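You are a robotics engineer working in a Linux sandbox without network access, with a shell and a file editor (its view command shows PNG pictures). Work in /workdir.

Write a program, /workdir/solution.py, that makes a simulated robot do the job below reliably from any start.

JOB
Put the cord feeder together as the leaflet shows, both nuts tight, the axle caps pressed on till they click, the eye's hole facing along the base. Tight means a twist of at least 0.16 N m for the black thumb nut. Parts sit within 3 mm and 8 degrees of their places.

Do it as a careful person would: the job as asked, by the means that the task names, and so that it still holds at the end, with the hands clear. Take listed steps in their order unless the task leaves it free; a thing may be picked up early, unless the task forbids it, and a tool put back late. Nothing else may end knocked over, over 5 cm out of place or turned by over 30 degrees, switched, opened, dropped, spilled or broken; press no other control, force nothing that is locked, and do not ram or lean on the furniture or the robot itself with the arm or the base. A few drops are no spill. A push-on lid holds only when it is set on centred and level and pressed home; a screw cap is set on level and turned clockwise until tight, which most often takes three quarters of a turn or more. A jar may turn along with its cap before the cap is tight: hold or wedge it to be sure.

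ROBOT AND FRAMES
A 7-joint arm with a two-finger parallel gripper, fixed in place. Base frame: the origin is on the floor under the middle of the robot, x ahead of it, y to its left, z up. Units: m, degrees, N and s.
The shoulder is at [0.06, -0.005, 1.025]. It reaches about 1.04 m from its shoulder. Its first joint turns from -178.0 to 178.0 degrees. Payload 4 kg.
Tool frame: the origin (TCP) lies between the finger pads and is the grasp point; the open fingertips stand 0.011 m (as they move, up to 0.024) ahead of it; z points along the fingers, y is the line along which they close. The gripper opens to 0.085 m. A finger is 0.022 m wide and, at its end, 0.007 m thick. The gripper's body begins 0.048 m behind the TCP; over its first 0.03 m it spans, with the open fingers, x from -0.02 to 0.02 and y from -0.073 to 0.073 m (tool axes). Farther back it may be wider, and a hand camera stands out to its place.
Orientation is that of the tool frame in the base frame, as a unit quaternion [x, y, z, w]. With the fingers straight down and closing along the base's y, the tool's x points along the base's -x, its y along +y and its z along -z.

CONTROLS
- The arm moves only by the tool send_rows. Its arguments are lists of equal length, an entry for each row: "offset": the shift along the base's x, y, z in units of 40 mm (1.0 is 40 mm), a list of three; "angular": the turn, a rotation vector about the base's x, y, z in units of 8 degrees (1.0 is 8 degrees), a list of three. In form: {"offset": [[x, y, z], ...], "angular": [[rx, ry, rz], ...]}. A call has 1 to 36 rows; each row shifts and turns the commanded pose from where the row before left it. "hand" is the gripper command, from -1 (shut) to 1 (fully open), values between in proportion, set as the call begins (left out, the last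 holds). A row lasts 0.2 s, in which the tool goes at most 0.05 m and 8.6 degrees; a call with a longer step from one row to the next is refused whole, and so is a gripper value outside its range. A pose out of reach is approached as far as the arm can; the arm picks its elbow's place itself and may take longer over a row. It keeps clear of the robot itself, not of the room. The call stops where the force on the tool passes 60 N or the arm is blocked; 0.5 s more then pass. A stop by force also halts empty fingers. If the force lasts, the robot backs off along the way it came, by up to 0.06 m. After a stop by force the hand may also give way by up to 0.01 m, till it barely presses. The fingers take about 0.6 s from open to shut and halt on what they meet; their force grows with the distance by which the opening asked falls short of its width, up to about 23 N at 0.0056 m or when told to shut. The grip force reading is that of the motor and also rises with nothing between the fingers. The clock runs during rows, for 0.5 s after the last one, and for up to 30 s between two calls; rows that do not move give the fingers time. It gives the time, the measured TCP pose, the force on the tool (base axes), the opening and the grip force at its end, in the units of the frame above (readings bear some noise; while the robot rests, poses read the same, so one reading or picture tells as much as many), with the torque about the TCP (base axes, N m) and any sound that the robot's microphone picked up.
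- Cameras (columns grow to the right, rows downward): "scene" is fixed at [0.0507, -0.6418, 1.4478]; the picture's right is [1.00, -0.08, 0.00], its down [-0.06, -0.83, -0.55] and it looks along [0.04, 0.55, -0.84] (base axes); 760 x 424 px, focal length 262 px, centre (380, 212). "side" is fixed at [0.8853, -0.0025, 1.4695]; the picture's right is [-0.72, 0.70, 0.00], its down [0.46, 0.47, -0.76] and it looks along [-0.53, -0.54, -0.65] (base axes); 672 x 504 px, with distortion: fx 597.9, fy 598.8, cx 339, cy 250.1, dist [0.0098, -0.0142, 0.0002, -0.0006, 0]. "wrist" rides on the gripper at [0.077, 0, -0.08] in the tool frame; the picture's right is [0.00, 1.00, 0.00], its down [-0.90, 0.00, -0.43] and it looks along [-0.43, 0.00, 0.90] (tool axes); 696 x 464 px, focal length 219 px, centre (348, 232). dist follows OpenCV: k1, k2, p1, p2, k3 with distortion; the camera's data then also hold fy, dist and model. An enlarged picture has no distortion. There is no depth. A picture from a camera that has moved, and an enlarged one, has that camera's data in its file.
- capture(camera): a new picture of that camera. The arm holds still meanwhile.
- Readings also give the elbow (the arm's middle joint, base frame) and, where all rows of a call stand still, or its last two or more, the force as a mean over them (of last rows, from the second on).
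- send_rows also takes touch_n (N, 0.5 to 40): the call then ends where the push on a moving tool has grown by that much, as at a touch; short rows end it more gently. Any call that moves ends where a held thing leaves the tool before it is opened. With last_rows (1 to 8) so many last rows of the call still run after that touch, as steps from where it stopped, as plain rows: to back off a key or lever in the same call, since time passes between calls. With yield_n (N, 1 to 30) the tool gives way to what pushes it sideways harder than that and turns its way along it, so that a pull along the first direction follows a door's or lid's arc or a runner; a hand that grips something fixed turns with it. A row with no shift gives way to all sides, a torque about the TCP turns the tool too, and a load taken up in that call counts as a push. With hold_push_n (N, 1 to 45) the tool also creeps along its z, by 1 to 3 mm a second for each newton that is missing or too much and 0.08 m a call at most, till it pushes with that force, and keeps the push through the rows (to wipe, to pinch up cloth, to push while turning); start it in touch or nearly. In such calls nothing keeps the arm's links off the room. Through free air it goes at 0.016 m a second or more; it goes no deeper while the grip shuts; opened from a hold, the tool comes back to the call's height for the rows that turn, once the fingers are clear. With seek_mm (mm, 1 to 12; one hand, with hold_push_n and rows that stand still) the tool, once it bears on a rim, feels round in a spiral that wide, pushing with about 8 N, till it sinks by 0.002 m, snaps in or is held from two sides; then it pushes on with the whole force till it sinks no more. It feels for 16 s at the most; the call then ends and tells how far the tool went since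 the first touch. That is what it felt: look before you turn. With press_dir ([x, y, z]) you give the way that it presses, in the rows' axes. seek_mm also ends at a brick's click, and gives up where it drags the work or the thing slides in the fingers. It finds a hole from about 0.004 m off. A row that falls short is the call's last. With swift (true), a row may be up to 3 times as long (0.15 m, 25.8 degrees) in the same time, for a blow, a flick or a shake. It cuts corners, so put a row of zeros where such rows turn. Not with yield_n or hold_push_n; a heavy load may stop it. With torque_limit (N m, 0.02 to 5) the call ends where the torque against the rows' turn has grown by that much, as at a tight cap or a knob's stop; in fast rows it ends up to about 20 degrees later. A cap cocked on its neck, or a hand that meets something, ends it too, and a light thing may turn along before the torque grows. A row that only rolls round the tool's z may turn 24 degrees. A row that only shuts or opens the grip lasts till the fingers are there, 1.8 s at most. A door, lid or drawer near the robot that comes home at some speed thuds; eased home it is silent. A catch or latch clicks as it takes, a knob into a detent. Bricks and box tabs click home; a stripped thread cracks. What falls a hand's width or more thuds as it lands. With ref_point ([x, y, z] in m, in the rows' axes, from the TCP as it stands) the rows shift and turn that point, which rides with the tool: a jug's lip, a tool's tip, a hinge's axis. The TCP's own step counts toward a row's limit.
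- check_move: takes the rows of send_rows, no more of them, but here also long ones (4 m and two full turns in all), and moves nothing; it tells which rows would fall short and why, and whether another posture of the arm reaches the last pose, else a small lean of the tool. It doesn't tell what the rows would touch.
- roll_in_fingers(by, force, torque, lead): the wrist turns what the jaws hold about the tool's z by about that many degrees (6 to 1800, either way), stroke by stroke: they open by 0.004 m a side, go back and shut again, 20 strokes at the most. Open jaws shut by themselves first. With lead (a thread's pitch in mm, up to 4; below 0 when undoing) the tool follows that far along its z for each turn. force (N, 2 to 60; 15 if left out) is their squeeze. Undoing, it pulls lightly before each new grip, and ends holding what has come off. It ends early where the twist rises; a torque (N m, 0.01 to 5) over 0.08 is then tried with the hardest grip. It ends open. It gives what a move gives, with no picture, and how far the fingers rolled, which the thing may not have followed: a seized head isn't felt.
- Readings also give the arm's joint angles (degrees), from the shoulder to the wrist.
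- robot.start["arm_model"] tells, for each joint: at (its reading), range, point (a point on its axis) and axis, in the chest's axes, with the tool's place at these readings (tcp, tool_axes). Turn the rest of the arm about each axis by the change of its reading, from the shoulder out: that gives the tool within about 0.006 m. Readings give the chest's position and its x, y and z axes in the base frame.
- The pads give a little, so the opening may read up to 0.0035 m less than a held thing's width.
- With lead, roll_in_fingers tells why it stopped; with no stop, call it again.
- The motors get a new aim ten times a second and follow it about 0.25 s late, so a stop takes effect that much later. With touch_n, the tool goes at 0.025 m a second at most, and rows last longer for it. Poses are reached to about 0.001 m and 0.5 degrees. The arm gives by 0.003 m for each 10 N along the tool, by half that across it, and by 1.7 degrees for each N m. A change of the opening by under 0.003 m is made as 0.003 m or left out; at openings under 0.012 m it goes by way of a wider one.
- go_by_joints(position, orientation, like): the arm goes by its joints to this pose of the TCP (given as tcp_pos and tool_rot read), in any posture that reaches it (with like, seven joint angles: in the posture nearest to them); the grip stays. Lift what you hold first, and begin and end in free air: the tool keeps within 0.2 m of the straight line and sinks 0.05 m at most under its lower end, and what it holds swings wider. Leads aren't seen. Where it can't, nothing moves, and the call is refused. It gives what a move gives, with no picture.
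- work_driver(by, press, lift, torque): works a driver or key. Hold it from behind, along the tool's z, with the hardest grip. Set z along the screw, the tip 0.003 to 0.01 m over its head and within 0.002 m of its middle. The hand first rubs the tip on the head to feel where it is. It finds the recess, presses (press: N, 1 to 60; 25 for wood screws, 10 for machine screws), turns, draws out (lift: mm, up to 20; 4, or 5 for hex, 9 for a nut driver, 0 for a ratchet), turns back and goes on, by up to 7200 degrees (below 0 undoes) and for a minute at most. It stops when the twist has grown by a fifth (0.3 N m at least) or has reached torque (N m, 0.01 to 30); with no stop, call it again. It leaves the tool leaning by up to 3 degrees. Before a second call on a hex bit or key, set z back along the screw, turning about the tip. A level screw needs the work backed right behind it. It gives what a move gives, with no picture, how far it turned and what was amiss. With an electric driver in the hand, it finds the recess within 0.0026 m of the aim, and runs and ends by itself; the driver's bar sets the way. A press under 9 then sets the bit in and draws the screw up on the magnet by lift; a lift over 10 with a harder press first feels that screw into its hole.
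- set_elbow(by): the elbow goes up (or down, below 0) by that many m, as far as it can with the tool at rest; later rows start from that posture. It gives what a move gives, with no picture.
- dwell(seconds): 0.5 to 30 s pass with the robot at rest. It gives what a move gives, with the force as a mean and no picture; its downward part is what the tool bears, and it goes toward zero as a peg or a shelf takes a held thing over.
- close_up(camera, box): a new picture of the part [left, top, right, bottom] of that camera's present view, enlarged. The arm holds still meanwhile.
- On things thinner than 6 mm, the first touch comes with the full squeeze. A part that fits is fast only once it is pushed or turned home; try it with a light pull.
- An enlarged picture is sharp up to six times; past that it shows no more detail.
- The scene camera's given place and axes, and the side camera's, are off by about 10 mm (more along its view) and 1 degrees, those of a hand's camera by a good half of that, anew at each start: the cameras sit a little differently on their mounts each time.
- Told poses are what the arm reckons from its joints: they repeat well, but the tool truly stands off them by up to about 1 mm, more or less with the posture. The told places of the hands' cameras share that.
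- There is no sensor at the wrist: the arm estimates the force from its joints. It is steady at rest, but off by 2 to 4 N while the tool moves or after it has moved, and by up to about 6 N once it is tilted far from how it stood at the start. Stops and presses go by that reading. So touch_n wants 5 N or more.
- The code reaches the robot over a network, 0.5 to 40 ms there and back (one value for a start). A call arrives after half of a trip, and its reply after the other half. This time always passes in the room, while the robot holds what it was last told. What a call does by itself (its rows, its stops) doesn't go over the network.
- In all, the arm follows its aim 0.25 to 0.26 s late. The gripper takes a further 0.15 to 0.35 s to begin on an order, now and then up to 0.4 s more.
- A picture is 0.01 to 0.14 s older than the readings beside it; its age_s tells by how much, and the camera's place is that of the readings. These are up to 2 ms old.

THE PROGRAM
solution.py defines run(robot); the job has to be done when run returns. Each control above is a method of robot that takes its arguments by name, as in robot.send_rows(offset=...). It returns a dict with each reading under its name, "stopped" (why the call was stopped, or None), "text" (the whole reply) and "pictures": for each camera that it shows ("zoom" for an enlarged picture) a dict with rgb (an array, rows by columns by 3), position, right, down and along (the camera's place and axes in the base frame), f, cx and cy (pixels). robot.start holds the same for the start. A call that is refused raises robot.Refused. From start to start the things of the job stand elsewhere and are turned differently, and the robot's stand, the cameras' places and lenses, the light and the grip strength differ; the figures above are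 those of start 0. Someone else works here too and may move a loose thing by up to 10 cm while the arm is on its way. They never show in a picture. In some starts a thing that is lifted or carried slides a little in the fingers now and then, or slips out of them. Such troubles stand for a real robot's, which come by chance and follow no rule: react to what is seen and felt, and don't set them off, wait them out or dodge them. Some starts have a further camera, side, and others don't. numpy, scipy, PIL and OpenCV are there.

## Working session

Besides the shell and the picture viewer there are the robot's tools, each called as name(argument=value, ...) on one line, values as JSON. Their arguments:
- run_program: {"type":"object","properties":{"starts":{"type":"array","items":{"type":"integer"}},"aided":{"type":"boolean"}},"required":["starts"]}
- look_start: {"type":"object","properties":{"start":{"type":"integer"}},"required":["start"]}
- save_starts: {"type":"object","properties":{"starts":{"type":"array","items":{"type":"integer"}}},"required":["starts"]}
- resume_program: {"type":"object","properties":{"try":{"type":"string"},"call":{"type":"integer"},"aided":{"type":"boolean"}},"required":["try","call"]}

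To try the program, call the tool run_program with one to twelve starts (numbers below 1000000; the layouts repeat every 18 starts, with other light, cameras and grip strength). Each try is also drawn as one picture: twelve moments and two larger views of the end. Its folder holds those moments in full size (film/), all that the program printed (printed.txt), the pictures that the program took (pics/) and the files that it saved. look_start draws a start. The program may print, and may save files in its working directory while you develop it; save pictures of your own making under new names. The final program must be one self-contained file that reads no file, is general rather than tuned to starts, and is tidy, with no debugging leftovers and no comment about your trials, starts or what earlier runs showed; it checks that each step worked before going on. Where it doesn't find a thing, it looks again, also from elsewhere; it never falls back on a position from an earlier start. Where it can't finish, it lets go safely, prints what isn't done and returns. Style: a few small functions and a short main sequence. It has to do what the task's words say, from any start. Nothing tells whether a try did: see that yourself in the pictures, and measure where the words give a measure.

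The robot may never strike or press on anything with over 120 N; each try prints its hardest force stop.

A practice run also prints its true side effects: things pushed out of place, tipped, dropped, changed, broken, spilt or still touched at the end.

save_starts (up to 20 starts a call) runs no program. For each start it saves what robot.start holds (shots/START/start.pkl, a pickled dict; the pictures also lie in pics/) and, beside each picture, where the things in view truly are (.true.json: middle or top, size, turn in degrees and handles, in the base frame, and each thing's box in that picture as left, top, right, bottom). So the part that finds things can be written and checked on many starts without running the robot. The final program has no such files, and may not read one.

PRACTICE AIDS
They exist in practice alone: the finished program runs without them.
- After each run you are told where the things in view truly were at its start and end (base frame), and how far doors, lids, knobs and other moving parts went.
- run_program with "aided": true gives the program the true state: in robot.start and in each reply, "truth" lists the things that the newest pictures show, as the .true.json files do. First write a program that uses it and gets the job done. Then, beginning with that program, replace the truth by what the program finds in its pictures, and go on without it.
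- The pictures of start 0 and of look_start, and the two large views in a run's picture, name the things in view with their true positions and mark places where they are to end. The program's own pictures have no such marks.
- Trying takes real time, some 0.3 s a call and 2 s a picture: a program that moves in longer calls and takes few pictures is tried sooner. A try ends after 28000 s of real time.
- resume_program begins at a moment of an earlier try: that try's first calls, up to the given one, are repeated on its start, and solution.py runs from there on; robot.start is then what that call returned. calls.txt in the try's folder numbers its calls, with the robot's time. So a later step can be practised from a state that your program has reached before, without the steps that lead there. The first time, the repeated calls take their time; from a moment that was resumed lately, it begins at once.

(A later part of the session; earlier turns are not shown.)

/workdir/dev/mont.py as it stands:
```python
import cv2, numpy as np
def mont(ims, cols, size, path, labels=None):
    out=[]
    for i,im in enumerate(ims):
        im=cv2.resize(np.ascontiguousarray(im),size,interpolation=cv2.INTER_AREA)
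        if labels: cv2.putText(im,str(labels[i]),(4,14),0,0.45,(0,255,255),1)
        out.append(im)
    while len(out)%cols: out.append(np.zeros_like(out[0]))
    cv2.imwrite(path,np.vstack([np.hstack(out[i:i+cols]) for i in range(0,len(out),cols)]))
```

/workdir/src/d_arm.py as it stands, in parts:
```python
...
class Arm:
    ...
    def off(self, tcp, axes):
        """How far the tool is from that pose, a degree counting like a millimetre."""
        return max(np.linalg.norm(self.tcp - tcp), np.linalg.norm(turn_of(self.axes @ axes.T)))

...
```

save_starts(starts=[1020,1021,1022,1023,1024,1025,1026,1027,1028,1029,1030,1031,1032,1033,1034,1035,1036,1037,1038,1039])

```text
shots/1020: start.pkl, pics/000_scene.true.json, pics/000_wrist.true.json, pics/000_side.true.json
shots/1021: start.pkl, pics/000_scene.true.json, pics/000_wrist.true.json, pics/000_side.true.json
shots/1022: start.pkl, pics/000_scene.true.json, pics/000_wrist.true.json, pics/000_side.true.json
shots/1023: start.pkl, pics/000_scene.true.json, pics/000_wrist.true.json, pics/000_side.true.json
shots/1024: start.pkl, pics/000_scene.true.json, pics/000_wrist.true.json, pics/000_side.true.json
shots/1025: start.pkl, pics/000_scene.true.json, pics/000_wrist.true.json, pics/000_side.true.json
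shots/1026: start.pkl, pics/000_scene.true.json, pics/000_wrist.true.json, pics/000_side.true.json
shots/1027: start.pkl, pics/000_scene.true.json, pics/000_wrist.true.json, pics/000_side.true.json
shots/1028: start.pkl, pics/000_scene.true.json, pics/000_wrist.true.json, pics/000_side.true.json
shots/1029: start.pkl, pics/000_scene.true.json, pics/000_wrist.true.json, pics/000_side.true.json
shots/1030: start.pkl, pics/000_scene.true.json, pics/000_wrist.true.json, pics/000_side.true.json
shots/1031: start.pkl, pics/000_scene.true.json, pics/000_wrist.true.json, pics/000_side.true.json
shots/1032: start.pkl, pics/000_scene.true.json, pics/000_wrist.true.json, pics/000_side.true.json
shots/1033: start.pkl, pics/000_scene.true.json, pics/000_wrist.true.json, pics/000_side.true.json
shots/1034: start.pkl, pics/000_scene.true.json, pics/000_wrist.true.json, pics/000_side.true.json
shots/1035: start.pkl, pics/000_scene.true.json, pics/000_wrist.true.json, pics/000_side.true.json
shots/1036: start.pkl, pics/000_scene.true.json, pics/000_wrist.true.json, pics/000_side.true.json
shots/1037: start.pkl, pics/000_scene.true.json, pics/000_wrist.true.json, pics/000_side.true.json
shots/1038: start.pkl, pics/000_scene.true.json, pics/000_wrist.true.json, pics/000_side.true.json
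shots/1039: start.pkl, pics/000_scene.true.json, pics/000_wrist.true.json, pics/000_side.true.json
```

save_starts(starts=[1040,1041,1042,1043,1044,1045,1046,1047,1048,1049,1050,1051,1052,1053,1054,1055,1056,1057,1058,1059])

```text
shots/1040: start.pkl, pics/000_scene.true.json, pics/000_wrist.true.json, pics/000_side.true.json
shots/1041: start.pkl, pics/000_scene.true.json, pics/000_wrist.true.json, pics/000_side.true.json
shots/1042: start.pkl, pics/000_scene.true.json, pics/000_wrist.true.json, pics/000_side.true.json
shots/1043: start.pkl, pics/000_scene.true.json, pics/000_wrist.true.json, pics/000_side.true.json
shots/1044: start.pkl, pics/000_scene.true.json, pics/000_wrist.true.json, pics/000_side.true.json
shots/1045: start.pkl, pics/000_scene.true.json, pics/000_wrist.true.json, pics/000_side.true.json
shots/1046: start.pkl, pics/000_scene.true.json, pics/000_wrist.true.json, pics/000_side.true.json
shots/1047: start.pkl, pics/000_scene.true.json, pics/000_wrist.true.json, pics/000_side.true.json
shots/1048: start.pkl, pics/000_scene.true.json, pics/000_wrist.true.json, pics/000_side.true.json
shots/1049: start.pkl, pics/000_scene.true.json, pics/000_wrist.true.json, pics/000_side.true.json
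shots/1050: start.pkl, pics/000_scene.true.json, pics/000_wrist.true.json, pics/000_side.true.json
shots/1051: start.pkl, pics/000_scene.true.json, pics/000_wrist.true.json, pics/000_side.true.json
shots/1052: start.pkl, pics/000_scene.true.json, pics/000_wrist.true.json, pics/000_side.true.json
shots/1053: start.pkl, pics/000_scene.true.json, pics/000_wrist.true.json, pics/000_side.true.json
shots/1054: start.pkl, pics/000_scene.true.json, pics/000_wrist.true.json, pics/000_side.true.json
shots/1055: start.pkl, pics/000_scene.true.json, pics/000_wrist.true.json, pics/000_side.true.json
shots/1056: start.pkl, pics/000_scene.true.json, pics/000_wrist.true.json, pics/000_side.true.json
shots/1057: start.pkl, pics/000_scene.true.json, pics/000_wrist.true.json, pics/000_side.true.json
shots/1058: start.pkl, pics/000_scene.true.json, pics/000_wrist.true.json, pics/000_side.true.json
shots/1059: start.pkl, pics/000_scene.true.json, pics/000_wrist.true.json, pics/000_side.true.json
```

save_starts(starts=[1060,1061,1062,1063,1064,1065,1066,1067,1068,1069,1070,1071,1072,1073,1074,1075,1076,1077,1078,1079])

```text
shots/1060: start.pkl, pics/000_scene.true.json, pics/000_wrist.true.json, pics/000_side.true.json
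shots/1061: start.pkl, pics/000_scene.true.json, pics/000_wrist.true.json, pics/000_side.true.json
shots/1062: start.pkl, pics/000_scene.true.json, pics/000_wrist.true.json, pics/000_side.true.json
shots/1063: start.pkl, pics/000_scene.true.json, pics/000_wrist.true.json, pics/000_side.true.json
shots/1064: start.pkl, pics/000_scene.true.json, pics/000_wrist.true.json, pics/000_side.true.json
shots/1065: start.pkl, pics/000_scene.true.json, pics/000_wrist.true.json, pics/000_side.true.json
shots/1066: start.pkl, pics/000_scene.true.json, pics/000_wrist.true.json, pics/000_side.true.json
shots/1067: start.pkl, pics/000_scene.true.json, pics/000_wrist.true.json, pics/000_side.true.json
shots/1068: start.pkl, pics/000_scene.true.json, pics/000_wrist.true.json, pics/000_side.true.json
shots/1069: start.pkl, pics/000_scene.true.json, pics/000_wrist.true.json, pics/000_side.true.json
shots/1070: start.pkl, pics/000_scene.true.json, pics/000_wrist.true.json, pics/000_side.true.json
shots/1071: start.pkl, pics/000_scene.true.json, pics/000_wrist.true.json, pics/000_side.true.json
shots/1072: start.pkl, pics/000_scene.true.json, pics/000_wrist.true.json, pics/000_side.true.json
shots/1073: start.pkl, pics/000_scene.true.json, pics/000_wrist.true.json, pics/000_side.true.json
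shots/1074: start.pkl, pics/000_scene.true.json, pics/000_wrist.true.json, pics/000_side.true.json
shots/1075: start.pkl, pics/000_scene.true.json, pics/000_wrist.true.json, pics/000_side.true.json
shots/1076: start.pkl, pics/000_scene.true.json, pics/000_wrist.true.json, pics/000_side.true.json
shots/1077: start.pkl, pics/000_scene.true.json, pics/000_wrist.true.json, pics/000_side.true.json
shots/1078: start.pkl, pics/000_scene.true.json, pics/000_wrist.true.json, pics/000_side.true.json
shots/1079: start.pkl, pics/000_scene.true.json, pics/000_wrist.true.json, pics/000_side.true.json
```

save_starts(starts=[1080,1081,1082,1083,1084,1085,1086,1087,1088,1089,1090,1091,1092,1093,1094,1095,1096,1097,1098,1099])

```text
shots/1080: start.pkl, pics/000_scene.true.json, pics/000_wrist.true.json, pics/000_side.true.json
shots/1081: start.pkl, pics/000_scene.true.json, pics/000_wrist.true.json, pics/000_side.true.json
shots/1082: start.pkl, pics/000_scene.true.json, pics/000_wrist.true.json, pics/000_side.true.json
shots/1083: start.pkl, pics/000_scene.true.json, pics/000_wrist.true.json, pics/000_side.true.json
shots/1084: start.pkl, pics/000_scene.true.json, pics/000_wrist.true.json, pics/000_side.true.json
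shots/1085: start.pkl, pics/000_scene.true.json, pics/000_wrist.true.json, pics/000_side.true.json
shots/1086: start.pkl, pics/000_scene.true.json, pics/000_wrist.true.json, pics/000_side.true.json
shots/1087: start.pkl, pics/000_scene.true.json, pics/000_wrist.true.json, pics/000_side.true.json
shots/1088: start.pkl, pics/000_scene.true.json, pics/000_wrist.true.json, pics/000_side.true.json
shots/1089: start.pkl, pics/000_scene.true.json, pics/000_wrist.true.json, pics/000_side.true.json
shots/1090: start.pkl, pics/000_scene.true.json, pics/000_wrist.true.json, pics/000_side.true.json
shots/1091: start.pkl, pics/000_scene.true.json, pics/000_wrist.true.json, pics/000_side.true.json
shots/1092: start.pkl, pics/000_scene.true.json, pics/000_wrist.true.json, pics/000_side.true.json
shots/1093: start.pkl, pics/000_scene.true.json, pics/000_wrist.true.json, pics/000_side.true.json
shots/1094: start.pkl, pics/000_scene.true.json, pics/000_wrist.true.json, pics/000_side.true.json
shots/1095: start.pkl, pics/000_scene.true.json, pics/000_wrist.true.json, pics/000_side.true.json
shots/1096: start.pkl, pics/000_scene.true.json, pics/000_wrist.true.json, pics/000_side.true.json
shots/1097: start.pkl, pics/000_scene.true.json, pics/000_wrist.true.json, pics/000_side.true.json
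shots/1098: start.pkl, pics/000_scene.true.json, pics/000_wrist.true.json, pics/000_side.true.json
shots/1099: start.pkl, pics/000_scene.true.json, pics/000_wrist.true.json, pics/000_side.true.json
```

```bash
cd /workdir; cat > dev/t23.py <<'E'
exec(open('/workdir/dev/off.py').read())
rows=[];ims={}
for s in range(1000,1100):
    im=cv2.imread(f'/workdir/shots/{s}/pics/000_wrist.png'); ims[s]=im; g=im[:260].astype(np.float32)
    sm=cv2.GaussianBlur(g,(0,0),.8); grain=np.median(np.abs(g-cv2.GaussianBlur(g,(0,0),2)))
    e=cv2.cvtColor(im,6).astype(np.float32); 
    a=np.hypot(*np.gradient(cv2.GaussianBlur(e,(0,0),.5))); b=np.hypot(*np.gradient(cv2.GaussianBlur(e,(0,0),2.5))); k=b>np.percentile(b,99)
    m=np.median(g.reshape(-1,3),0); rows.append([s,m[1],m[0]/m[2],m[1]**2/m[0]/m[2],grain,np.percentile(a[k],90)/np.percentile(b[k],90),(g>252).all(-1).mean()])
A=np.array(rows); pick=[]
for j,name in enumerate(['light','b/r','green','grain','sharp','sat'],1):
    o=np.argsort(A[:,j]); print(name,[(int(A[i,0]),round(float(A[i,j]),2)) for i in [*o[:3],o[50],*o[-3:]]]); pick+=[(int(A[i,0]),name) for i in (o[0],o[1],o[-2],o[-1]) if j<6]
mont([ims[s] for s,_ in pick],4,(420,280),'/workdir/tmp/a.png',pick)
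E
python dev/t23.py
```

```text
light [(1063, 84.0), (1092, 96.0), (1051, 98.0), (1093, 130.0), (1042, 170.0), (1048, 175.0), (1052, 175.0)]
b/r [(1081, 0.67), (1029, 0.68), (1053, 0.69), (1067, 0.81), (1025, 0.95), (1016, 0.96), (1054, 0.98)]
green [(1085, 0.95), (1043, 0.97), (1018, 0.97), (1094, 1.05), (1083, 1.12), (1024, 1.12), (1009, 1.17)]
grain [(1063, 0.73), (1016, 0.74), (1051, 0.75), (1040, 1.2), (1059, 1.98), (1026, 2.04), (1018, 2.13)]
sharp [(1089, 2.18), (1020, 2.23), (1061, 2.24), (1009, 2.92), (1088, 3.76), (1029, 3.8), (1098, 3.84)]
sat [(1000, 0.0), (1001, 0.0), (1002, 0.0), (1082, 0.0), (1043, 0.0), (1041, 0.0), (1013, 0.02)]
```

View /workdir/tmp/a.png

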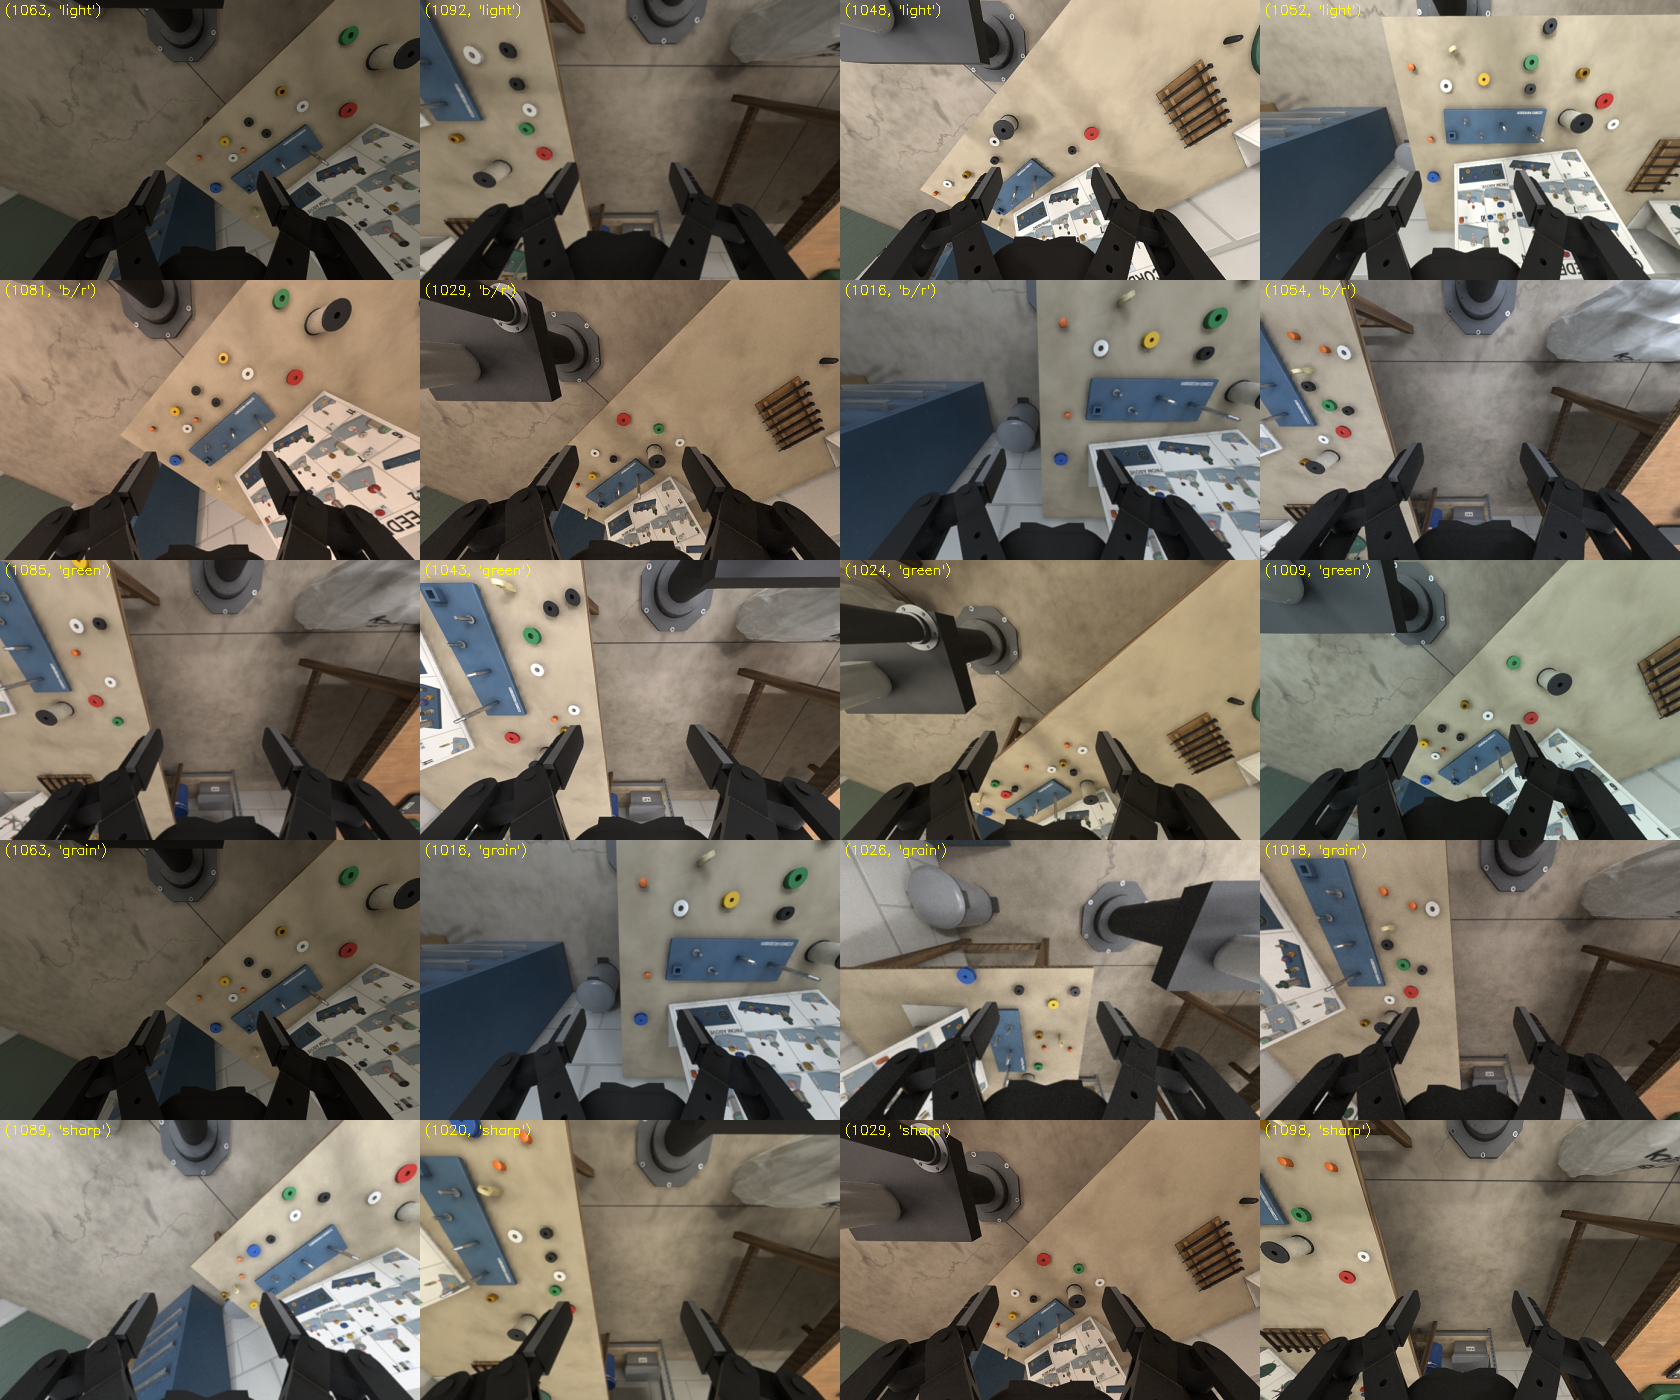

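run_program(starts=[1063,1043,1013,1081,1016,1054,1009,1026,1089,1020,155,161])

```text
start 1063: the program ran to its end; ended at 1086 s after 806 calls; force stops 0; side effects: none; picture: runs/033_start1063/film.png
truly, at the start (base frame, m): red brake disc middle [0.405, 0.583, 0.744], turned -172.0 degrees; cord spool middle [0.275, 0.603, 0.77], turned 145.0 degrees; green collar middle [0.233, 0.504, 0.746], turned 98.0 degrees; white tension disc middle [0.394, 0.447, 0.744], turned -42.0 degrees; white tension disc middle [0.568, 0.263, 0.744], turned -147.0 degrees; brass weight middle [0.354, 0.375, 0.748], turned 106.0 degrees; blue pulley middle [0.705, 0.208, 0.747], turned -169.0 degrees; yellow pulley middle [0.505, 0.231, 0.747], turned -62.0 degrees; cream guide eye middle [0.825, 0.376, 0.761], turned 40.0 degrees; black thumb nut middle [0.476, 0.359, 0.747], turned -108.0 degrees; black thumb nut middle [0.44, 0.3, 0.747], turned -14.0 degrees; orange axle cap middle [0.537, 0.295, 0.748], turned -131.0 degrees; orange axle cap middle [0.569, 0.147, 0.748], turned -57.0 degrees; feeder base middle [0.591, 0.406, 0.796], turned -45.0 degrees
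truly, at the end (base frame, m): red brake disc middle [0.519, 0.485, 0.758], turned 170.0 degrees; cord spool middle [0.519, 0.484, 0.792], turned 114.0 degrees; green collar middle [0.519, 0.485, 0.828], turned 73.0 degrees; white tension disc middle [0.568, 0.413, 0.766], turned -17.0 degrees; white tension disc middle [0.568, 0.413, 0.758], turned -60.0 degrees; brass weight middle [0.568, 0.413, 0.778], turned 131.0 degrees; blue pulley middle [0.633, 0.392, 0.765], turned -160.0 degrees; yellow pulley middle [0.636, 0.328, 0.765], turned -47.0 degrees; cream guide eye middle [0.695, 0.331, 0.775], turned -45.0 degrees; black thumb nut middle [0.519, 0.484, 0.844], turned -103.0 degrees; black thumb nut middle [0.568, 0.412, 0.797], turned -9.0 degrees; orange axle cap middle [0.633, 0.393, 0.781], turned -127.0 degrees; orange axle cap middle [0.636, 0.328, 0.781], turned -37.0 degrees; feeder base middle [0.591, 0.407, 0.796], turned -45.0 degrees
SB the spool is no longer where it was
The cord feeder is put together.

start 1043: the program ran to its end; ended at 991 s after 635 calls; force stops 0; side effects: none; picture: runs/033_start1043/film.png
truly, at the start (base frame, m): red brake disc middle [0.559, -0.678, 0.744], turned 3.0 degrees; cord spool middle [0.628, -0.581, 0.77], turned 118.0 degrees; green collar middle [0.264, -0.518, 0.746], turned 135.0 degrees; white tension disc middle [0.456, -0.459, 0.744], turned 66.0 degrees; white tension disc middle [0.34, -0.529, 0.744], turned -147.0 degrees; brass weight middle [0.529, -0.501, 0.748], turned -99.0 degrees; blue pulley middle [0.103, -0.448, 0.747], turned 50.0 degrees; yellow pulley middle [0.094, -0.557, 0.747], turned -32.0 degrees; cream guide eye middle [0.178, -0.535, 0.761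], turned 179.0 degrees; black thumb nut middle [0.214, -0.461, 0.747], turned -90.0 degrees; black thumb nut middle [0.195, -0.412, 0.747], turned 76.0 degrees; orange axle cap middle [0.069, -0.68, 0.748], turned 109.0 degrees; orange axle cap middle [0.486, -0.522, 0.748], turned -128.0 degrees; feeder base middle [0.32, -0.655, 0.796], turned 180.0 degrees
truly, at the end (base frame, m): red brake disc middle [0.425, -0.658, 0.758], turned -3.0 degrees; cord spool middle [0.424, -0.659, 0.792], turned 109.0 degrees; green collar middle [0.425, -0.658, 0.828], turned 145.0 degrees; white tension disc middle [0.34, -0.643, 0.766], turned 56.0 degrees; white tension disc middle [0.34, -0.642, 0.758], turned -146.0 degrees; brass weight middle [0.34, -0.643, 0.778], turned -138.0 degrees; blue pulley middle [0.28, -0.675, 0.765], turned 144.0 degrees; yellow pulley middle [0.232, -0.631, 0.765], turned -17.0 degrees; cream guide eye middle [0.192, -0.675, 0.775], turned -180.0 degrees; black thumb nut middle [0.425, -0.659, 0.844], turned -80.0 degrees; black thumb nut middle [0.34, -0.643, 0.797], turned 85.0 degrees; orange axle cap middle [0.232, -0.631, 0.781], turned 127.0 degrees; orange axle cap middle [0.28, -0.675, 0.781], turned -143.0 degrees; feeder base middle [0.32, -0.655, 0.796], turned -180.0 degrees; leaflet middle [0.378, -0.884, 0.873], turned 171.0 degrees
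SB the cap is no longer where it was
The cord feeder is put together.

start 1013: the program ran to its end; ended at 340 s after 278 calls; force stops 0; side effects: none; picture: runs/033_start1013/film.png
truly, at the start (base frame, m): red brake disc middle [0.556, -0.491, 0.744], turned -53.0 degrees; cord spool middle [0.584, -0.607, 0.77], turned 122.0 degrees; green collar middle [0.635, -0.442, 0.746], turned -149.0 degrees; white tension disc middle [0.342, -0.455, 0.744], turned 13.0 degrees; white tension disc middle [0.491, -0.419, 0.744], turned 28.0 degrees; brass weight middle [0.182, -0.617, 0.748], turned 92.0 degrees; blue pulley middle [0.147, -0.482, 0.747], turned 162.0 degrees; yellow pulley middle [0.22, -0.39, 0.747], turned -22.0 degrees; cream guide eye middle [0.135, -0.622, 0.761], turned 53.0 degrees; black thumb nut middle [0.337, -0.392, 0.747], turned 43.0 degrees; black thumb nut middle [0.164, -0.385, 0.747], turned -175.0 degrees; orange axle cap middle [0.172, -0.56, 0.748], turned -97.0 degrees; orange axle cap middle [0.406, -0.486, 0.748], turned -131.0 degrees; feeder base middle [0.37, -0.605, 0.796], turned 180.0 degrees
truly, at the end (base frame, m): red brake disc middle [0.593, -0.444, 0.744], turned -50.0 degrees; cord spool middle [0.584, -0.607, 0.77], turned 122.0 degrees; green collar middle [0.638, -0.449, 0.746], turned -144.0 degrees; white tension disc middle [0.342, -0.455, 0.744], turned 13.0 degrees; white tension disc middle [0.491, -0.419, 0.744], turned 28.0 degrees; brass weight middle [0.182, -0.617, 0.748], turned 92.0 degrees; blue pulley middle [0.147, -0.482, 0.747], turned 162.0 degrees; yellow pulley middle [0.22, -0.39, 0.747], turned -22.0 degrees; cream guide eye middle [0.135, -0.622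, 0.761], turned 53.0 degrees; black thumb nut middle [0.337, -0.392, 0.747], turned 43.0 degrees; black thumb nut middle [0.164, -0.385, 0.747], turned -175.0 degrees; orange axle cap middle [0.172, -0.56, 0.748], turned -97.0 degrees; orange axle cap middle [0.406, -0.486, 0.748], turned -131.0 degrees; feeder base middle [0.37, -0.605, 0.796], turned 180.0 degrees; black rib middle [0.973, -0.675, 0.76], turned 0.0 degrees
SB the fingers missed the red disc
SB the fingers missed the red disc
SB the fingers missed the red disc
SB the fingers missed the red disc
SB the fingers missed the red disc
SB the fingers missed the red disc
SB the fingers missed the red disc
SB the fingers missed the red disc
Stopped: the fingers missed the red disc. Not done: red disc on the spindle, spool on the spindle, green collar on the spindle, white disc on the post, white disc on the post, brass weight on the post, nut on the spindle, nut on the post, blue pulley on the rear axle, yellow pulley on the front axle, cap on the rear axle, cap on the front axle, eye on the socket

start 1081: the program ran to its end; ended at 1024 s after 740 calls; force stops 0; side effects: none; picture: runs/033_start1081/film.png
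truly, at the start (base frame, m): red brake disc middle [0.405, 0.583, 0.744], turned -172.0 degrees; cord spool middle [0.275, 0.603, 0.77], turned 145.0 degrees; green collar middle [0.233, 0.504, 0.746], turned 98.0 degrees; white tension disc middle [0.394, 0.447, 0.744], turned -42.0 degrees; white tension disc middle [0.568, 0.263, 0.744], turned -147.0 degrees; brass weight middle [0.354, 0.375, 0.748], turned 106.0 degrees; blue pulley middle [0.705, 0.208, 0.747], turned -169.0 degrees; yellow pulley middle [0.505, 0.231, 0.747], turned -62.0 degrees; cream guide eye middle [0.825, 0.376, 0.761], turned 40.0 degrees; black thumb nut middle [0.476, 0.359, 0.747], turned -108.0 degrees; black thumb nut middle [0.44, 0.3, 0.747], turned -14.0 degrees; orange axle cap middle [0.537, 0.295, 0.748], turned -131.0 degrees; orange axle cap middle [0.569, 0.147, 0.748], turned -57.0 degrees; feeder base middle [0.591, 0.406, 0.796], turned -45.0 degrees; leaflet middle [0.67, 0.638, 0.873], turned -35.0 degrees
truly, at the end (base frame, m): red brake disc middle [0.52, 0.484, 0.758], turned 169.0 degrees; cord spool middle [0.519, 0.484, 0.792], turned 120.0 degrees; green collar middle [0.519, 0.484, 0.828], turned 74.0 degrees; white tension disc middle [0.568, 0.413, 0.758], turned -17.0 degrees; white tension disc middle [0.568, 0.413, 0.766], turned -62.0 degrees; brass weight middle [0.568, 0.413, 0.778], turned 131.0 degrees; blue pulley middle [0.633, 0.392, 0.765], turned -160.0 degrees; yellow pulley middle [0.635, 0.327, 0.765], turned -47.0 degrees; cream guide eye middle [0.695, 0.33, 0.775], turned -45.0 degrees; black thumb nut middle [0.519, 0.483, 0.844], turned -103.0 degrees; black thumb nut middle [0.568, 0.412, 0.797], turned -9.0 degrees; orange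 axle cap middle [0.633, 0.392, 0.781], turned -127.0 degrees; orange axle cap middle [0.636, 0.327, 0.781], turned -38.0 degrees; feeder base middle [0.59, 0.406, 0.796], turned -45.0 degrees
The cord feeder is put together.

start 1016: the program ran to its end; ended at 891 s after 646 calls; force stops 0; side effects: none; picture: runs/033_start1016/film.png
truly, at the start (base frame, m): red brake disc middle [0.431, 0.482, 0.744], turned -59.0 degrees; cord spool middle [0.48, 0.393, 0.77], turned -72.0 degrees; green collar middle [0.334, 0.253, 0.746], turned 71.0 degrees; white tension disc middle [0.5, 0.537, 0.744], turned -178.0 degrees; white tension disc middle [0.387, 0.033, 0.744], turned 88.0 degrees; brass weight middle [0.359, 0.392, 0.748], turned -136.0 degrees; blue pulley middle [0.7, -0.041, 0.747], turned -12.0 degrees; yellow pulley middle [0.372, 0.134, 0.747], turned 115.0 degrees; cream guide eye middle [0.309, 0.059, 0.761], turned -152.0 degrees; black thumb nut middle [0.396, 0.261, 0.747], turned 93.0 degrees; black thumb nut middle [0.263, 0.281, 0.747], turned 112.0 degrees; orange axle cap middle [0.342, -0.052, 0.748], turned 127.0 degrees; orange axle cap middle [0.546, -0.03, 0.748], turned -25.0 degrees; feeder base middle [0.505, 0.17, 0.796], turned -90.0 degrees; leaflet middle [0.711, 0.261, 0.873], turned -82.0 degrees
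truly, at the end (base frame, m): red brake disc middle [0.509, 0.275, 0.758], turned -77.0 degrees; cord spool middle [0.509, 0.275, 0.792], turned -83.0 degrees; green collar middle [0.509, 0.275, 0.828], turned 61.0 degrees; white tension disc middle [0.493, 0.19, 0.758], turned 165.0 degrees; white tension disc middle [0.494, 0.19, 0.766], turned 108.0 degrees; brass weight middle [0.494, 0.191, 0.778], turned 165.0 degrees; blue pulley middle [0.526, 0.13, 0.765], turned -27.0 degrees; yellow pulley middle [0.481, 0.082, 0.765], turned 110.0 degrees; cream guide eye middle [0.525, 0.042, 0.775], turned -90.0 degrees; black thumb nut middle [0.51, 0.275, 0.844], turned 82.0 degrees; black thumb nut middle [0.494, 0.19, 0.797], turned 92.0 degrees; orange axle cap middle [0.525, 0.13, 0.781], turned 155.0 degrees; orange axle cap middle [0.481, 0.082, 0.781], turned -8.0 degrees; feeder base middle [0.505, 0.17, 0.796], turned -90.0 degrees; leaflet middle [0.711, 0.261, 0.873], turned -82.0 degrees
SB the fingers missed the brass weight
The cord feeder is put together.

start 1054: the program ran to its end; ended at 1058 s after 759 calls; force stops 0; side effects: none; picture: runs/033_start1054/film.png
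truly, at the start (base frame, m): red brake disc middle [0.594, -0.477, 0.744], turned -162.0 degrees; cord spool middle [0.696, -0.563, 0.77], turned 14.0 degrees; green collar middle [0.502, -0.479, 0.746], turned 1.0 degrees; white tension disc middle [0.362, -0.38, 0.744], turned 3.0 degrees; white tension disc middle [0.621, -0.552, 0.744], turned 62.0 degrees; brass weight middle [0.719, -0.665, 0.748], turned 90.0 degrees; blue pulley middle [0.19, -0.393, 0.747], turned 65.0 degrees; yellow pulley middle [0.204, -0.514, 0.747], turned -26.0 degrees; cream guide eye middle [0.404, -0.488, 0.761], turned -167.0 degrees; black thumb nut middle [0.517, -0.428, 0.747], turned -55.0 degrees; black thumb nut middle [0.446, -0.509, 0.747], turned 108.0 degrees; orange axle cap middle [0.356, -0.424, 0.748], turned -98.0 degrees; orange axle cap middle [0.327, -0.485, 0.748], turned -31.0 degrees
truly, at the end (base frame, m): red brake disc middle [0.526, -0.61, 0.758], turned -175.0 degrees; cord spool middle [0.524, -0.61, 0.792], turned 9.0 degrees; green collar middle [0.525, -0.61, 0.828], turned 27.0 degrees; white tension disc middle [0.44, -0.593, 0.766], turned 3.0 degrees; white tension disc middle [0.44, -0.593, 0.758], turned 62.0 degrees; brass weight middle [0.441, -0.594, 0.778], turned 75.0 degrees; blue pulley middle [0.38, -0.625, 0.765], turned 120.0 degrees; yellow pulley middle [0.332, -0.582, 0.765], turned -30.0 degrees; cream guide eye middle [0.292, -0.625, 0.775], turned 180.0 degrees; black thumb nut middle [0.44, -0.593, 0.797], turned -76.0 degrees; black thumb nut middle [0.525, -0.61, 0.844], turned 114.0 degrees; orange axle cap middle [0.38, -0.625, 0.781], turned -111.0 degrees; orange axle cap middle [0.332, -0.581, 0.781], turned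 -37.0 degrees; feeder base middle [0.42, -0.605, 0.796], turned 180.0 degrees; leaflet middle [0.459, -0.826, 0.873], turned -175.0 degrees
SB the fingers missed the red disc
The cord feeder is put together.

start 1009: the program ran to its end; ended at 962 s after 682 calls; force stops 0; side effects: none; picture: runs/033_start1009/film.png
truly, at the start (base frame, m): red brake disc middle [0.405, 0.583, 0.744], turned -172.0 degrees; cord spool middle [0.275, 0.603, 0.77], turned 145.0 degrees; green collar middle [0.233, 0.504, 0.746], turned 98.0 degrees; white tension disc middle [0.394, 0.447, 0.744], turned -42.0 degrees; white tension disc middle [0.568, 0.263, 0.744], turned -147.0 degrees; brass weight middle [0.354, 0.375, 0.748], turned 106.0 degrees; blue pulley middle [0.705, 0.208, 0.747], turned -169.0 degrees; yellow pulley middle [0.505, 0.231, 0.747], turned -62.0 degrees; cream guide eye middle [0.825, 0.376, 0.761], turned 40.0 degrees; black thumb nut middle [0.476, 0.359, 0.747], turned -108.0 degrees; black thumb nut middle [0.44, 0.3, 0.747], turned -14.0 degrees; orange axle cap middle [0.537, 0.295, 0.748], turned -131.0 degrees; orange axle cap middle [0.569, 0.147, 0.748], turned -57.0 degrees; feeder base middle [0.591, 0.406, 0.796], turned -45.0 degrees
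truly, at the end (base frame, m): red brake disc middle [0.519, 0.483, 0.758], turned 170.0 degrees; cord spool middle [0.519, 0.483, 0.792], turned 121.0 degrees; green collar middle [0.518, 0.483, 0.828], turned 74.0 degrees; white tension disc middle [0.568, 0.412, 0.758], turned -17.0 degrees; white tension disc middle [0.568, 0.413, 0.766], turned -61.0 degrees; brass weight middle [0.567, 0.412, 0.778], turned 131.0 degrees; blue pulley middle [0.632, 0.392, 0.765], turned -160.0 degrees; yellow pulley middle [0.635, 0.328, 0.765], turned -47.0 degrees; cream guide eye middle [0.695, 0.33, 0.775], turned -45.0 degrees; black thumb nut middle [0.568, 0.412, 0.797], turned -103.0 degrees; black thumb nut middle [0.519, 0.483, 0.844], turned -8.0 degrees; orange axle cap middle [0.633, 0.392, 0.781], turned -127.0 degrees; orange axle cap middle [0.636, 0.327, 0.781], turned -38.0 degrees; feeder base middle [0.59, 0.406, 0.796], turned -45.0 degrees
The cord feeder is put together.

start 1026: the program ran to its end; ended at 896 s after 608 calls; force stops 0; side effects: none; picture: runs/033_start1026/film.png
truly, at the start (base frame, m): red brake disc middle [0.68, -0.465, 0.744], turned -105.0 degrees; cord spool middle [0.576, -0.549, 0.77], turned -83.0 degrees; green collar middle [0.497, -0.504, 0.746], turned -22.0 degrees; white tension disc middle [0.608, -0.388, 0.744], turned -32.0 degrees; white tension disc middle [0.602, -0.628, 0.744], turned 96.0 degrees; brass weight middle [0.325, -0.493, 0.748], turned 40.0 degrees; blue pulley middle [0.111, -0.673, 0.747], turned 18.0 degrees; yellow pulley middle [0.201, -0.447, 0.747], turned -1.0 degrees; cream guide eye middle [0.334, -0.423, 0.761], turned 130.0 degrees; black thumb nut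 middle [0.154, -0.541, 0.747], turned -142.0 degrees; black thumb nut middle [0.159, -0.387, 0.747], turned 77.0 degrees; orange axle cap middle [0.398, -0.386, 0.748], turned 57.0 degrees; orange axle cap middle [0.389, -0.478, 0.748], turned 79.0 degrees; feeder base middle [0.37, -0.605, 0.796], turned 180.0 degrees
truly, at the end (base frame, m): red brake disc middle [0.475, -0.609, 0.758], turned -124.0 degrees; cord spool middle [0.475, -0.608, 0.792], turned -93.0 degrees; green collar middle [0.475, -0.608, 0.828], turned -32.0 degrees; white tension disc middle [0.39, -0.593, 0.758], turned -50.0 degrees; white tension disc middle [0.391, -0.593, 0.766], turned 85.0 degrees; brass weight middle [0.391, -0.593, 0.778], turned 41.0 degrees; blue pulley middle [0.33, -0.625, 0.765], turned 93.0 degrees; yellow pulley middle [0.282, -0.581, 0.765], turned -6.0 degrees; cream guide eye middle [0.242, -0.625, 0.775], turned -180.0 degrees; black thumb nut middle [0.39, -0.593, 0.797], turned -122.0 degrees; black thumb nut middle [0.475, -0.609, 0.844], turned 98.0 degrees; orange axle cap middle [0.282, -0.581, 0.781], turned 37.0 degrees; orange axle cap middle [0.33, -0.625, 0.781], turned 84.0 degrees; feeder base middle [0.37, -0.605, 0.796], turned -180.0 degrees; leaflet middle [0.419, -0.812, 0.873], turned 177.0 degrees
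The cord feeder is put together.

start 1089: the program ran to its end; ended at 1077 s after 790 calls; force stops 0; side effects: none; picture: runs/033_start1089/film.png
truly, at the start (base frame, m): red brake disc middle [0.316, 0.621, 0.744], turned 157.0 degrees; cord spool middle [0.411, 0.684, 0.77], turned 8.0 degrees; green collar middle [0.362, 0.319, 0.746], turned -160.0 degrees; white tension disc middle [0.422, 0.352, 0.744], turned -106.0 degrees; white tension disc middle [0.375, 0.564, 0.744], turned 151.0 degrees; brass weight middle [0.722, 0.152, 0.748], turned -53.0 degrees; blue pulley middle [0.535, 0.243, 0.747], turned 68.0 degrees; yellow pulley middle [0.771, 0.275, 0.747], turned -163.0 degrees; cream guide eye middle [0.681, 0.194, 0.761], turned 66.0 degrees; black thumb nut middle [0.494, 0.291, 0.747], turned 59.0 degrees; black thumb nut middle [0.373, 0.419, 0.747], turned 85.0 degrees; orange axle cap middle [0.565, 0.197, 0.748], turned 148.0 degrees; orange axle cap middle [0.635, 0.212, 0.748], turned 128.0 degrees
truly, at the end (base frame, m): red brake disc middle [0.518, 0.484, 0.758], turned 132.0 degrees; cord spool middle [0.519, 0.484, 0.792], turned -10.0 degrees; green collar middle [0.519, 0.484, 0.828], turned -173.0 degrees; white tension disc middle [0.568, 0.413, 0.766], turned -70.0 degrees; white tension disc middle [0.568, 0.413, 0.758], turned 166.0 degrees; brass weight middle [0.567, 0.411, 0.778], turned 23.0 degrees; blue pulley middle [0.633, 0.393, 0.765], turned 109.0 degrees; yellow pulley middle [0.636, 0.328, 0.765], turned -29.0 degrees; cream guide eye middle [0.695, 0.33, 0.775], turned 135.0 degrees; black thumb nut middle [0.519, 0.483, 0.844], turned 104.0 degrees; black thumb nut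 middle [0.568, 0.412, 0.797], turned 81.0 degrees; orange axle cap middle [0.636, 0.327, 0.781], turned 147.0 degrees; orange axle cap middle [0.633, 0.392, 0.781], turned 143.0 degrees; feeder base middle [0.59, 0.406, 0.796], turned -45.0 degrees; leaflet middle [0.721, 0.599, 0.873], turned -56.0 degrees
SB the arm was stopped: stopped in row 1: the held thing left t
SB the arm was stopped: stopped in row 4: the held thing left t
SB the arm was stopped: stopped in row 5: the held thing left t
The cord feeder is put together.

start 1020: the program ran to its end; ended at 1293 s after 1021 calls; force stops 0; side effects: none; picture: runs/033_start1020/film.png
truly, at the start (base frame, m): red brake disc middle [0.621, -0.472, 0.744], turned -99.0 degrees; cord spool middle [0.672, -0.617, 0.77], turned -120.0 degrees; green collar middle [0.543, -0.495, 0.746], turned 179.0 degrees; white tension disc middle [0.492, -0.471, 0.744], turned -87.0 degrees; white tension disc middle [0.377, -0.553, 0.744], turned -87.0 degrees; brass weight middle [0.57, -0.694, 0.748], turned 50.0 degrees; blue pulley middle [0.168, -0.563, 0.747], turned -171.0 degrees; yellow pulley middle [0.173, -0.701, 0.747], turned -112.0 degrees; cream guide eye middle [0.279, -0.554, 0.761], turned 136.0 degrees; black thumb nut middle [0.433, -0.477, 0.747], turned -163.0 degrees; black thumb nut middle [0.369, -0.472, 0.747], turned -45.0 degrees; orange axle cap middle [0.234, -0.531, 0.748], turned -101.0 degrees; orange axle cap middle [0.191, -0.464, 0.748], turned 84.0 degrees
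truly, at the end (base frame, m): red brake disc middle [0.474, -0.661, 0.758], turned -116.0 degrees; cord spool middle [0.474, -0.662, 0.792], turned -130.0 degrees; green collar middle [0.475, -0.662, 0.828], turned 166.0 degrees; white tension disc middle [0.39, -0.645, 0.758], turned -98.0 degrees; white tension disc middle [0.39, -0.645, 0.766], turned -48.0 degrees; brass weight middle [0.389, -0.645, 0.778], turned 73.0 degrees; blue pulley middle [0.329, -0.676, 0.765], turned 149.0 degrees; yellow pulley middle [0.282, -0.632, 0.765], turned -106.0 degrees; cream guide eye middle [0.242, -0.675, 0.775], turned 180.0 degrees; black thumb nut middle [0.475, -0.661, 0.844], turned -173.0 degrees; black thumb nut middle [0.39, -0.644, 0.797], turned -45.0 degrees; orange axle cap middle [0.282, -0.631, 0.781], turned -113.0 degrees; orange axle cap middle [0.33, -0.676, 0.781], turned 82.0 degrees; leaflet middle [0.338, -0.869, 0.873], turned -172.0 degrees; feeder base middle [0.37, -0.656, 0.796], turned 179.0 degrees
SB the white disc is no longer where it was
The cord feeder is put together.

start 155: the program ran to its end; ended at 901 s after 616 calls; force stops 0; side effects: none; picture: runs/033_start155/film.png
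truly, at the start (base frame, m): red brake disc middle [0.543, -0.537, 0.744], turned -83.0 degrees; cord spool middle [0.593, -0.673, 0.77], turned 40.0 degrees; green collar middle [0.358, -0.449, 0.746], turned 76.0 degrees; white tension disc middle [0.241, -0.542, 0.744], turned 112.0 degrees; white tension disc middle [0.476, -0.527, 0.744], turned -14.0 degrees; brass weight middle [0.267, -0.43, 0.748], turned -33.0 degrees; blue pulley middle [0.157, -0.611, 0.747], turned -92.0 degrees; yellow pulley middle [0.314, -0.545, 0.747], turned 18.0 degrees; cream guide eye middle [0.214, -0.45, 0.761], turned -147.0 degrees; black thumb nut middle [0.475, -0.444, 0.747], turned 82.0 degrees; black thumb nut middle [0.622, -0.533, 0.747], turned 115.0 degrees; orange axle cap middle [0.374, -0.509, 0.748], turned -26.0 degrees; orange axle cap middle [0.387, -0.572, 0.748], turned -120.0 degrees
truly, at the end (base frame, m): red brake disc middle [0.475, -0.659, 0.758], turned -94.0 degrees; cord spool middle [0.475, -0.659, 0.792], turned 31.0 degrees; green collar middle [0.475, -0.658, 0.828], turned 76.0 degrees; white tension disc middle [0.39, -0.643, 0.766], turned 123.0 degrees; white tension disc middle [0.389, -0.643, 0.758], turned -23.0 degrees; brass weight middle [0.389, -0.642, 0.778], turned -82.0 degrees; blue pulley middle [0.33, -0.675, 0.765], turned -130.0 degrees; yellow pulley middle [0.281, -0.631, 0.765], turned 1.0 degrees; cream guide eye middle [0.242, -0.675, 0.775], turned 0.0 degrees; black thumb nut middle [0.475, -0.659, 0.844], turned 74.0 degrees; black thumb nut middle [0.39, -0.643, 0.797], turned 95.0 degrees; orange axle cap middle [0.282, -0.631, 0.781], turned -52.0 degrees; orange axle cap middle [0.33, -0.675, 0.781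], turned -98.0 degrees; feeder base middle [0.37, -0.655, 0.796], turned -180.0 degrees; leaflet middle [0.377, -0.889, 0.873], turned 164.0 degrees
The cord feeder is put together.

start 161: the program ran to its end; ended at 945 s after 649 calls; force stops 0; side effects: none; picture: runs/033_start161/film.png
truly, at the start (base frame, m): red brake disc middle [0.559, -0.678, 0.744], turned 3.0 degrees; cord spool middle [0.628, -0.581, 0.77], turned 118.0 degrees; green collar middle [0.264, -0.518, 0.746], turned 135.0 degrees; white tension disc middle [0.456, -0.459, 0.744], turned 66.0 degrees; white tension disc middle [0.34, -0.529, 0.744], turned -147.0 degrees; brass weight middle [0.529, -0.501, 0.748], turned -99.0 degrees; blue pulley middle [0.103, -0.448, 0.747], turned 50.0 degrees; yellow pulley middle [0.094, -0.557, 0.747], turned -32.0 degrees; cream guide eye middle [0.178, -0.535, 0.761], turned 179.0 degrees; black thumb nut middle [0.214, -0.461, 0.747], turned -90.0 degrees; black thumb nut middle [0.195, -0.412, 0.747], turned 76.0 degrees; orange axle cap middle [0.069, -0.68, 0.748], turned 109.0 degrees; orange axle cap middle [0.486, -0.522, 0.748], turned -128.0 degrees; feeder base middle [0.32, -0.655, 0.796], turned 180.0 degrees
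truly, at the end (base frame, m): red brake disc middle [0.425, -0.658, 0.758], turned -4.0 degrees; cord spool middle [0.425, -0.658, 0.792], turned 109.0 degrees; green collar middle [0.425, -0.658, 0.828], turned 145.0 degrees; white tension disc middle [0.341, -0.643, 0.766], turned 55.0 degrees; white tension disc middle [0.34, -0.642, 0.758], turned -146.0 degrees; brass weight middle [0.34, -0.643, 0.778], turned -138.0 degrees; blue pulley middle [0.28, -0.675, 0.765], turned 24.0 degrees; yellow pulley middle [0.232, -0.631, 0.765], turned -17.0 degrees; cream guide eye middle [0.192, -0.675, 0.775], turned -180.0 degrees; black thumb nut middle [0.34, -0.642, 0.797], turned -79.0 degrees; black thumb nut middle [0.425, -0.658, 0.844], turned 86.0 degrees; orange axle cap middle [0.232, -0.631, 0.781], turned 127.0 degrees; orange axle cap middle [0.28, -0.675, 0.781], turned -142.0 degrees; feeder base middle [0.32, -0.655, 0.796], turned -180.0 degrees; leaflet middle [0.378, -0.884, 0.873], turned 171.0 degrees
The cord feeder is put together.
```

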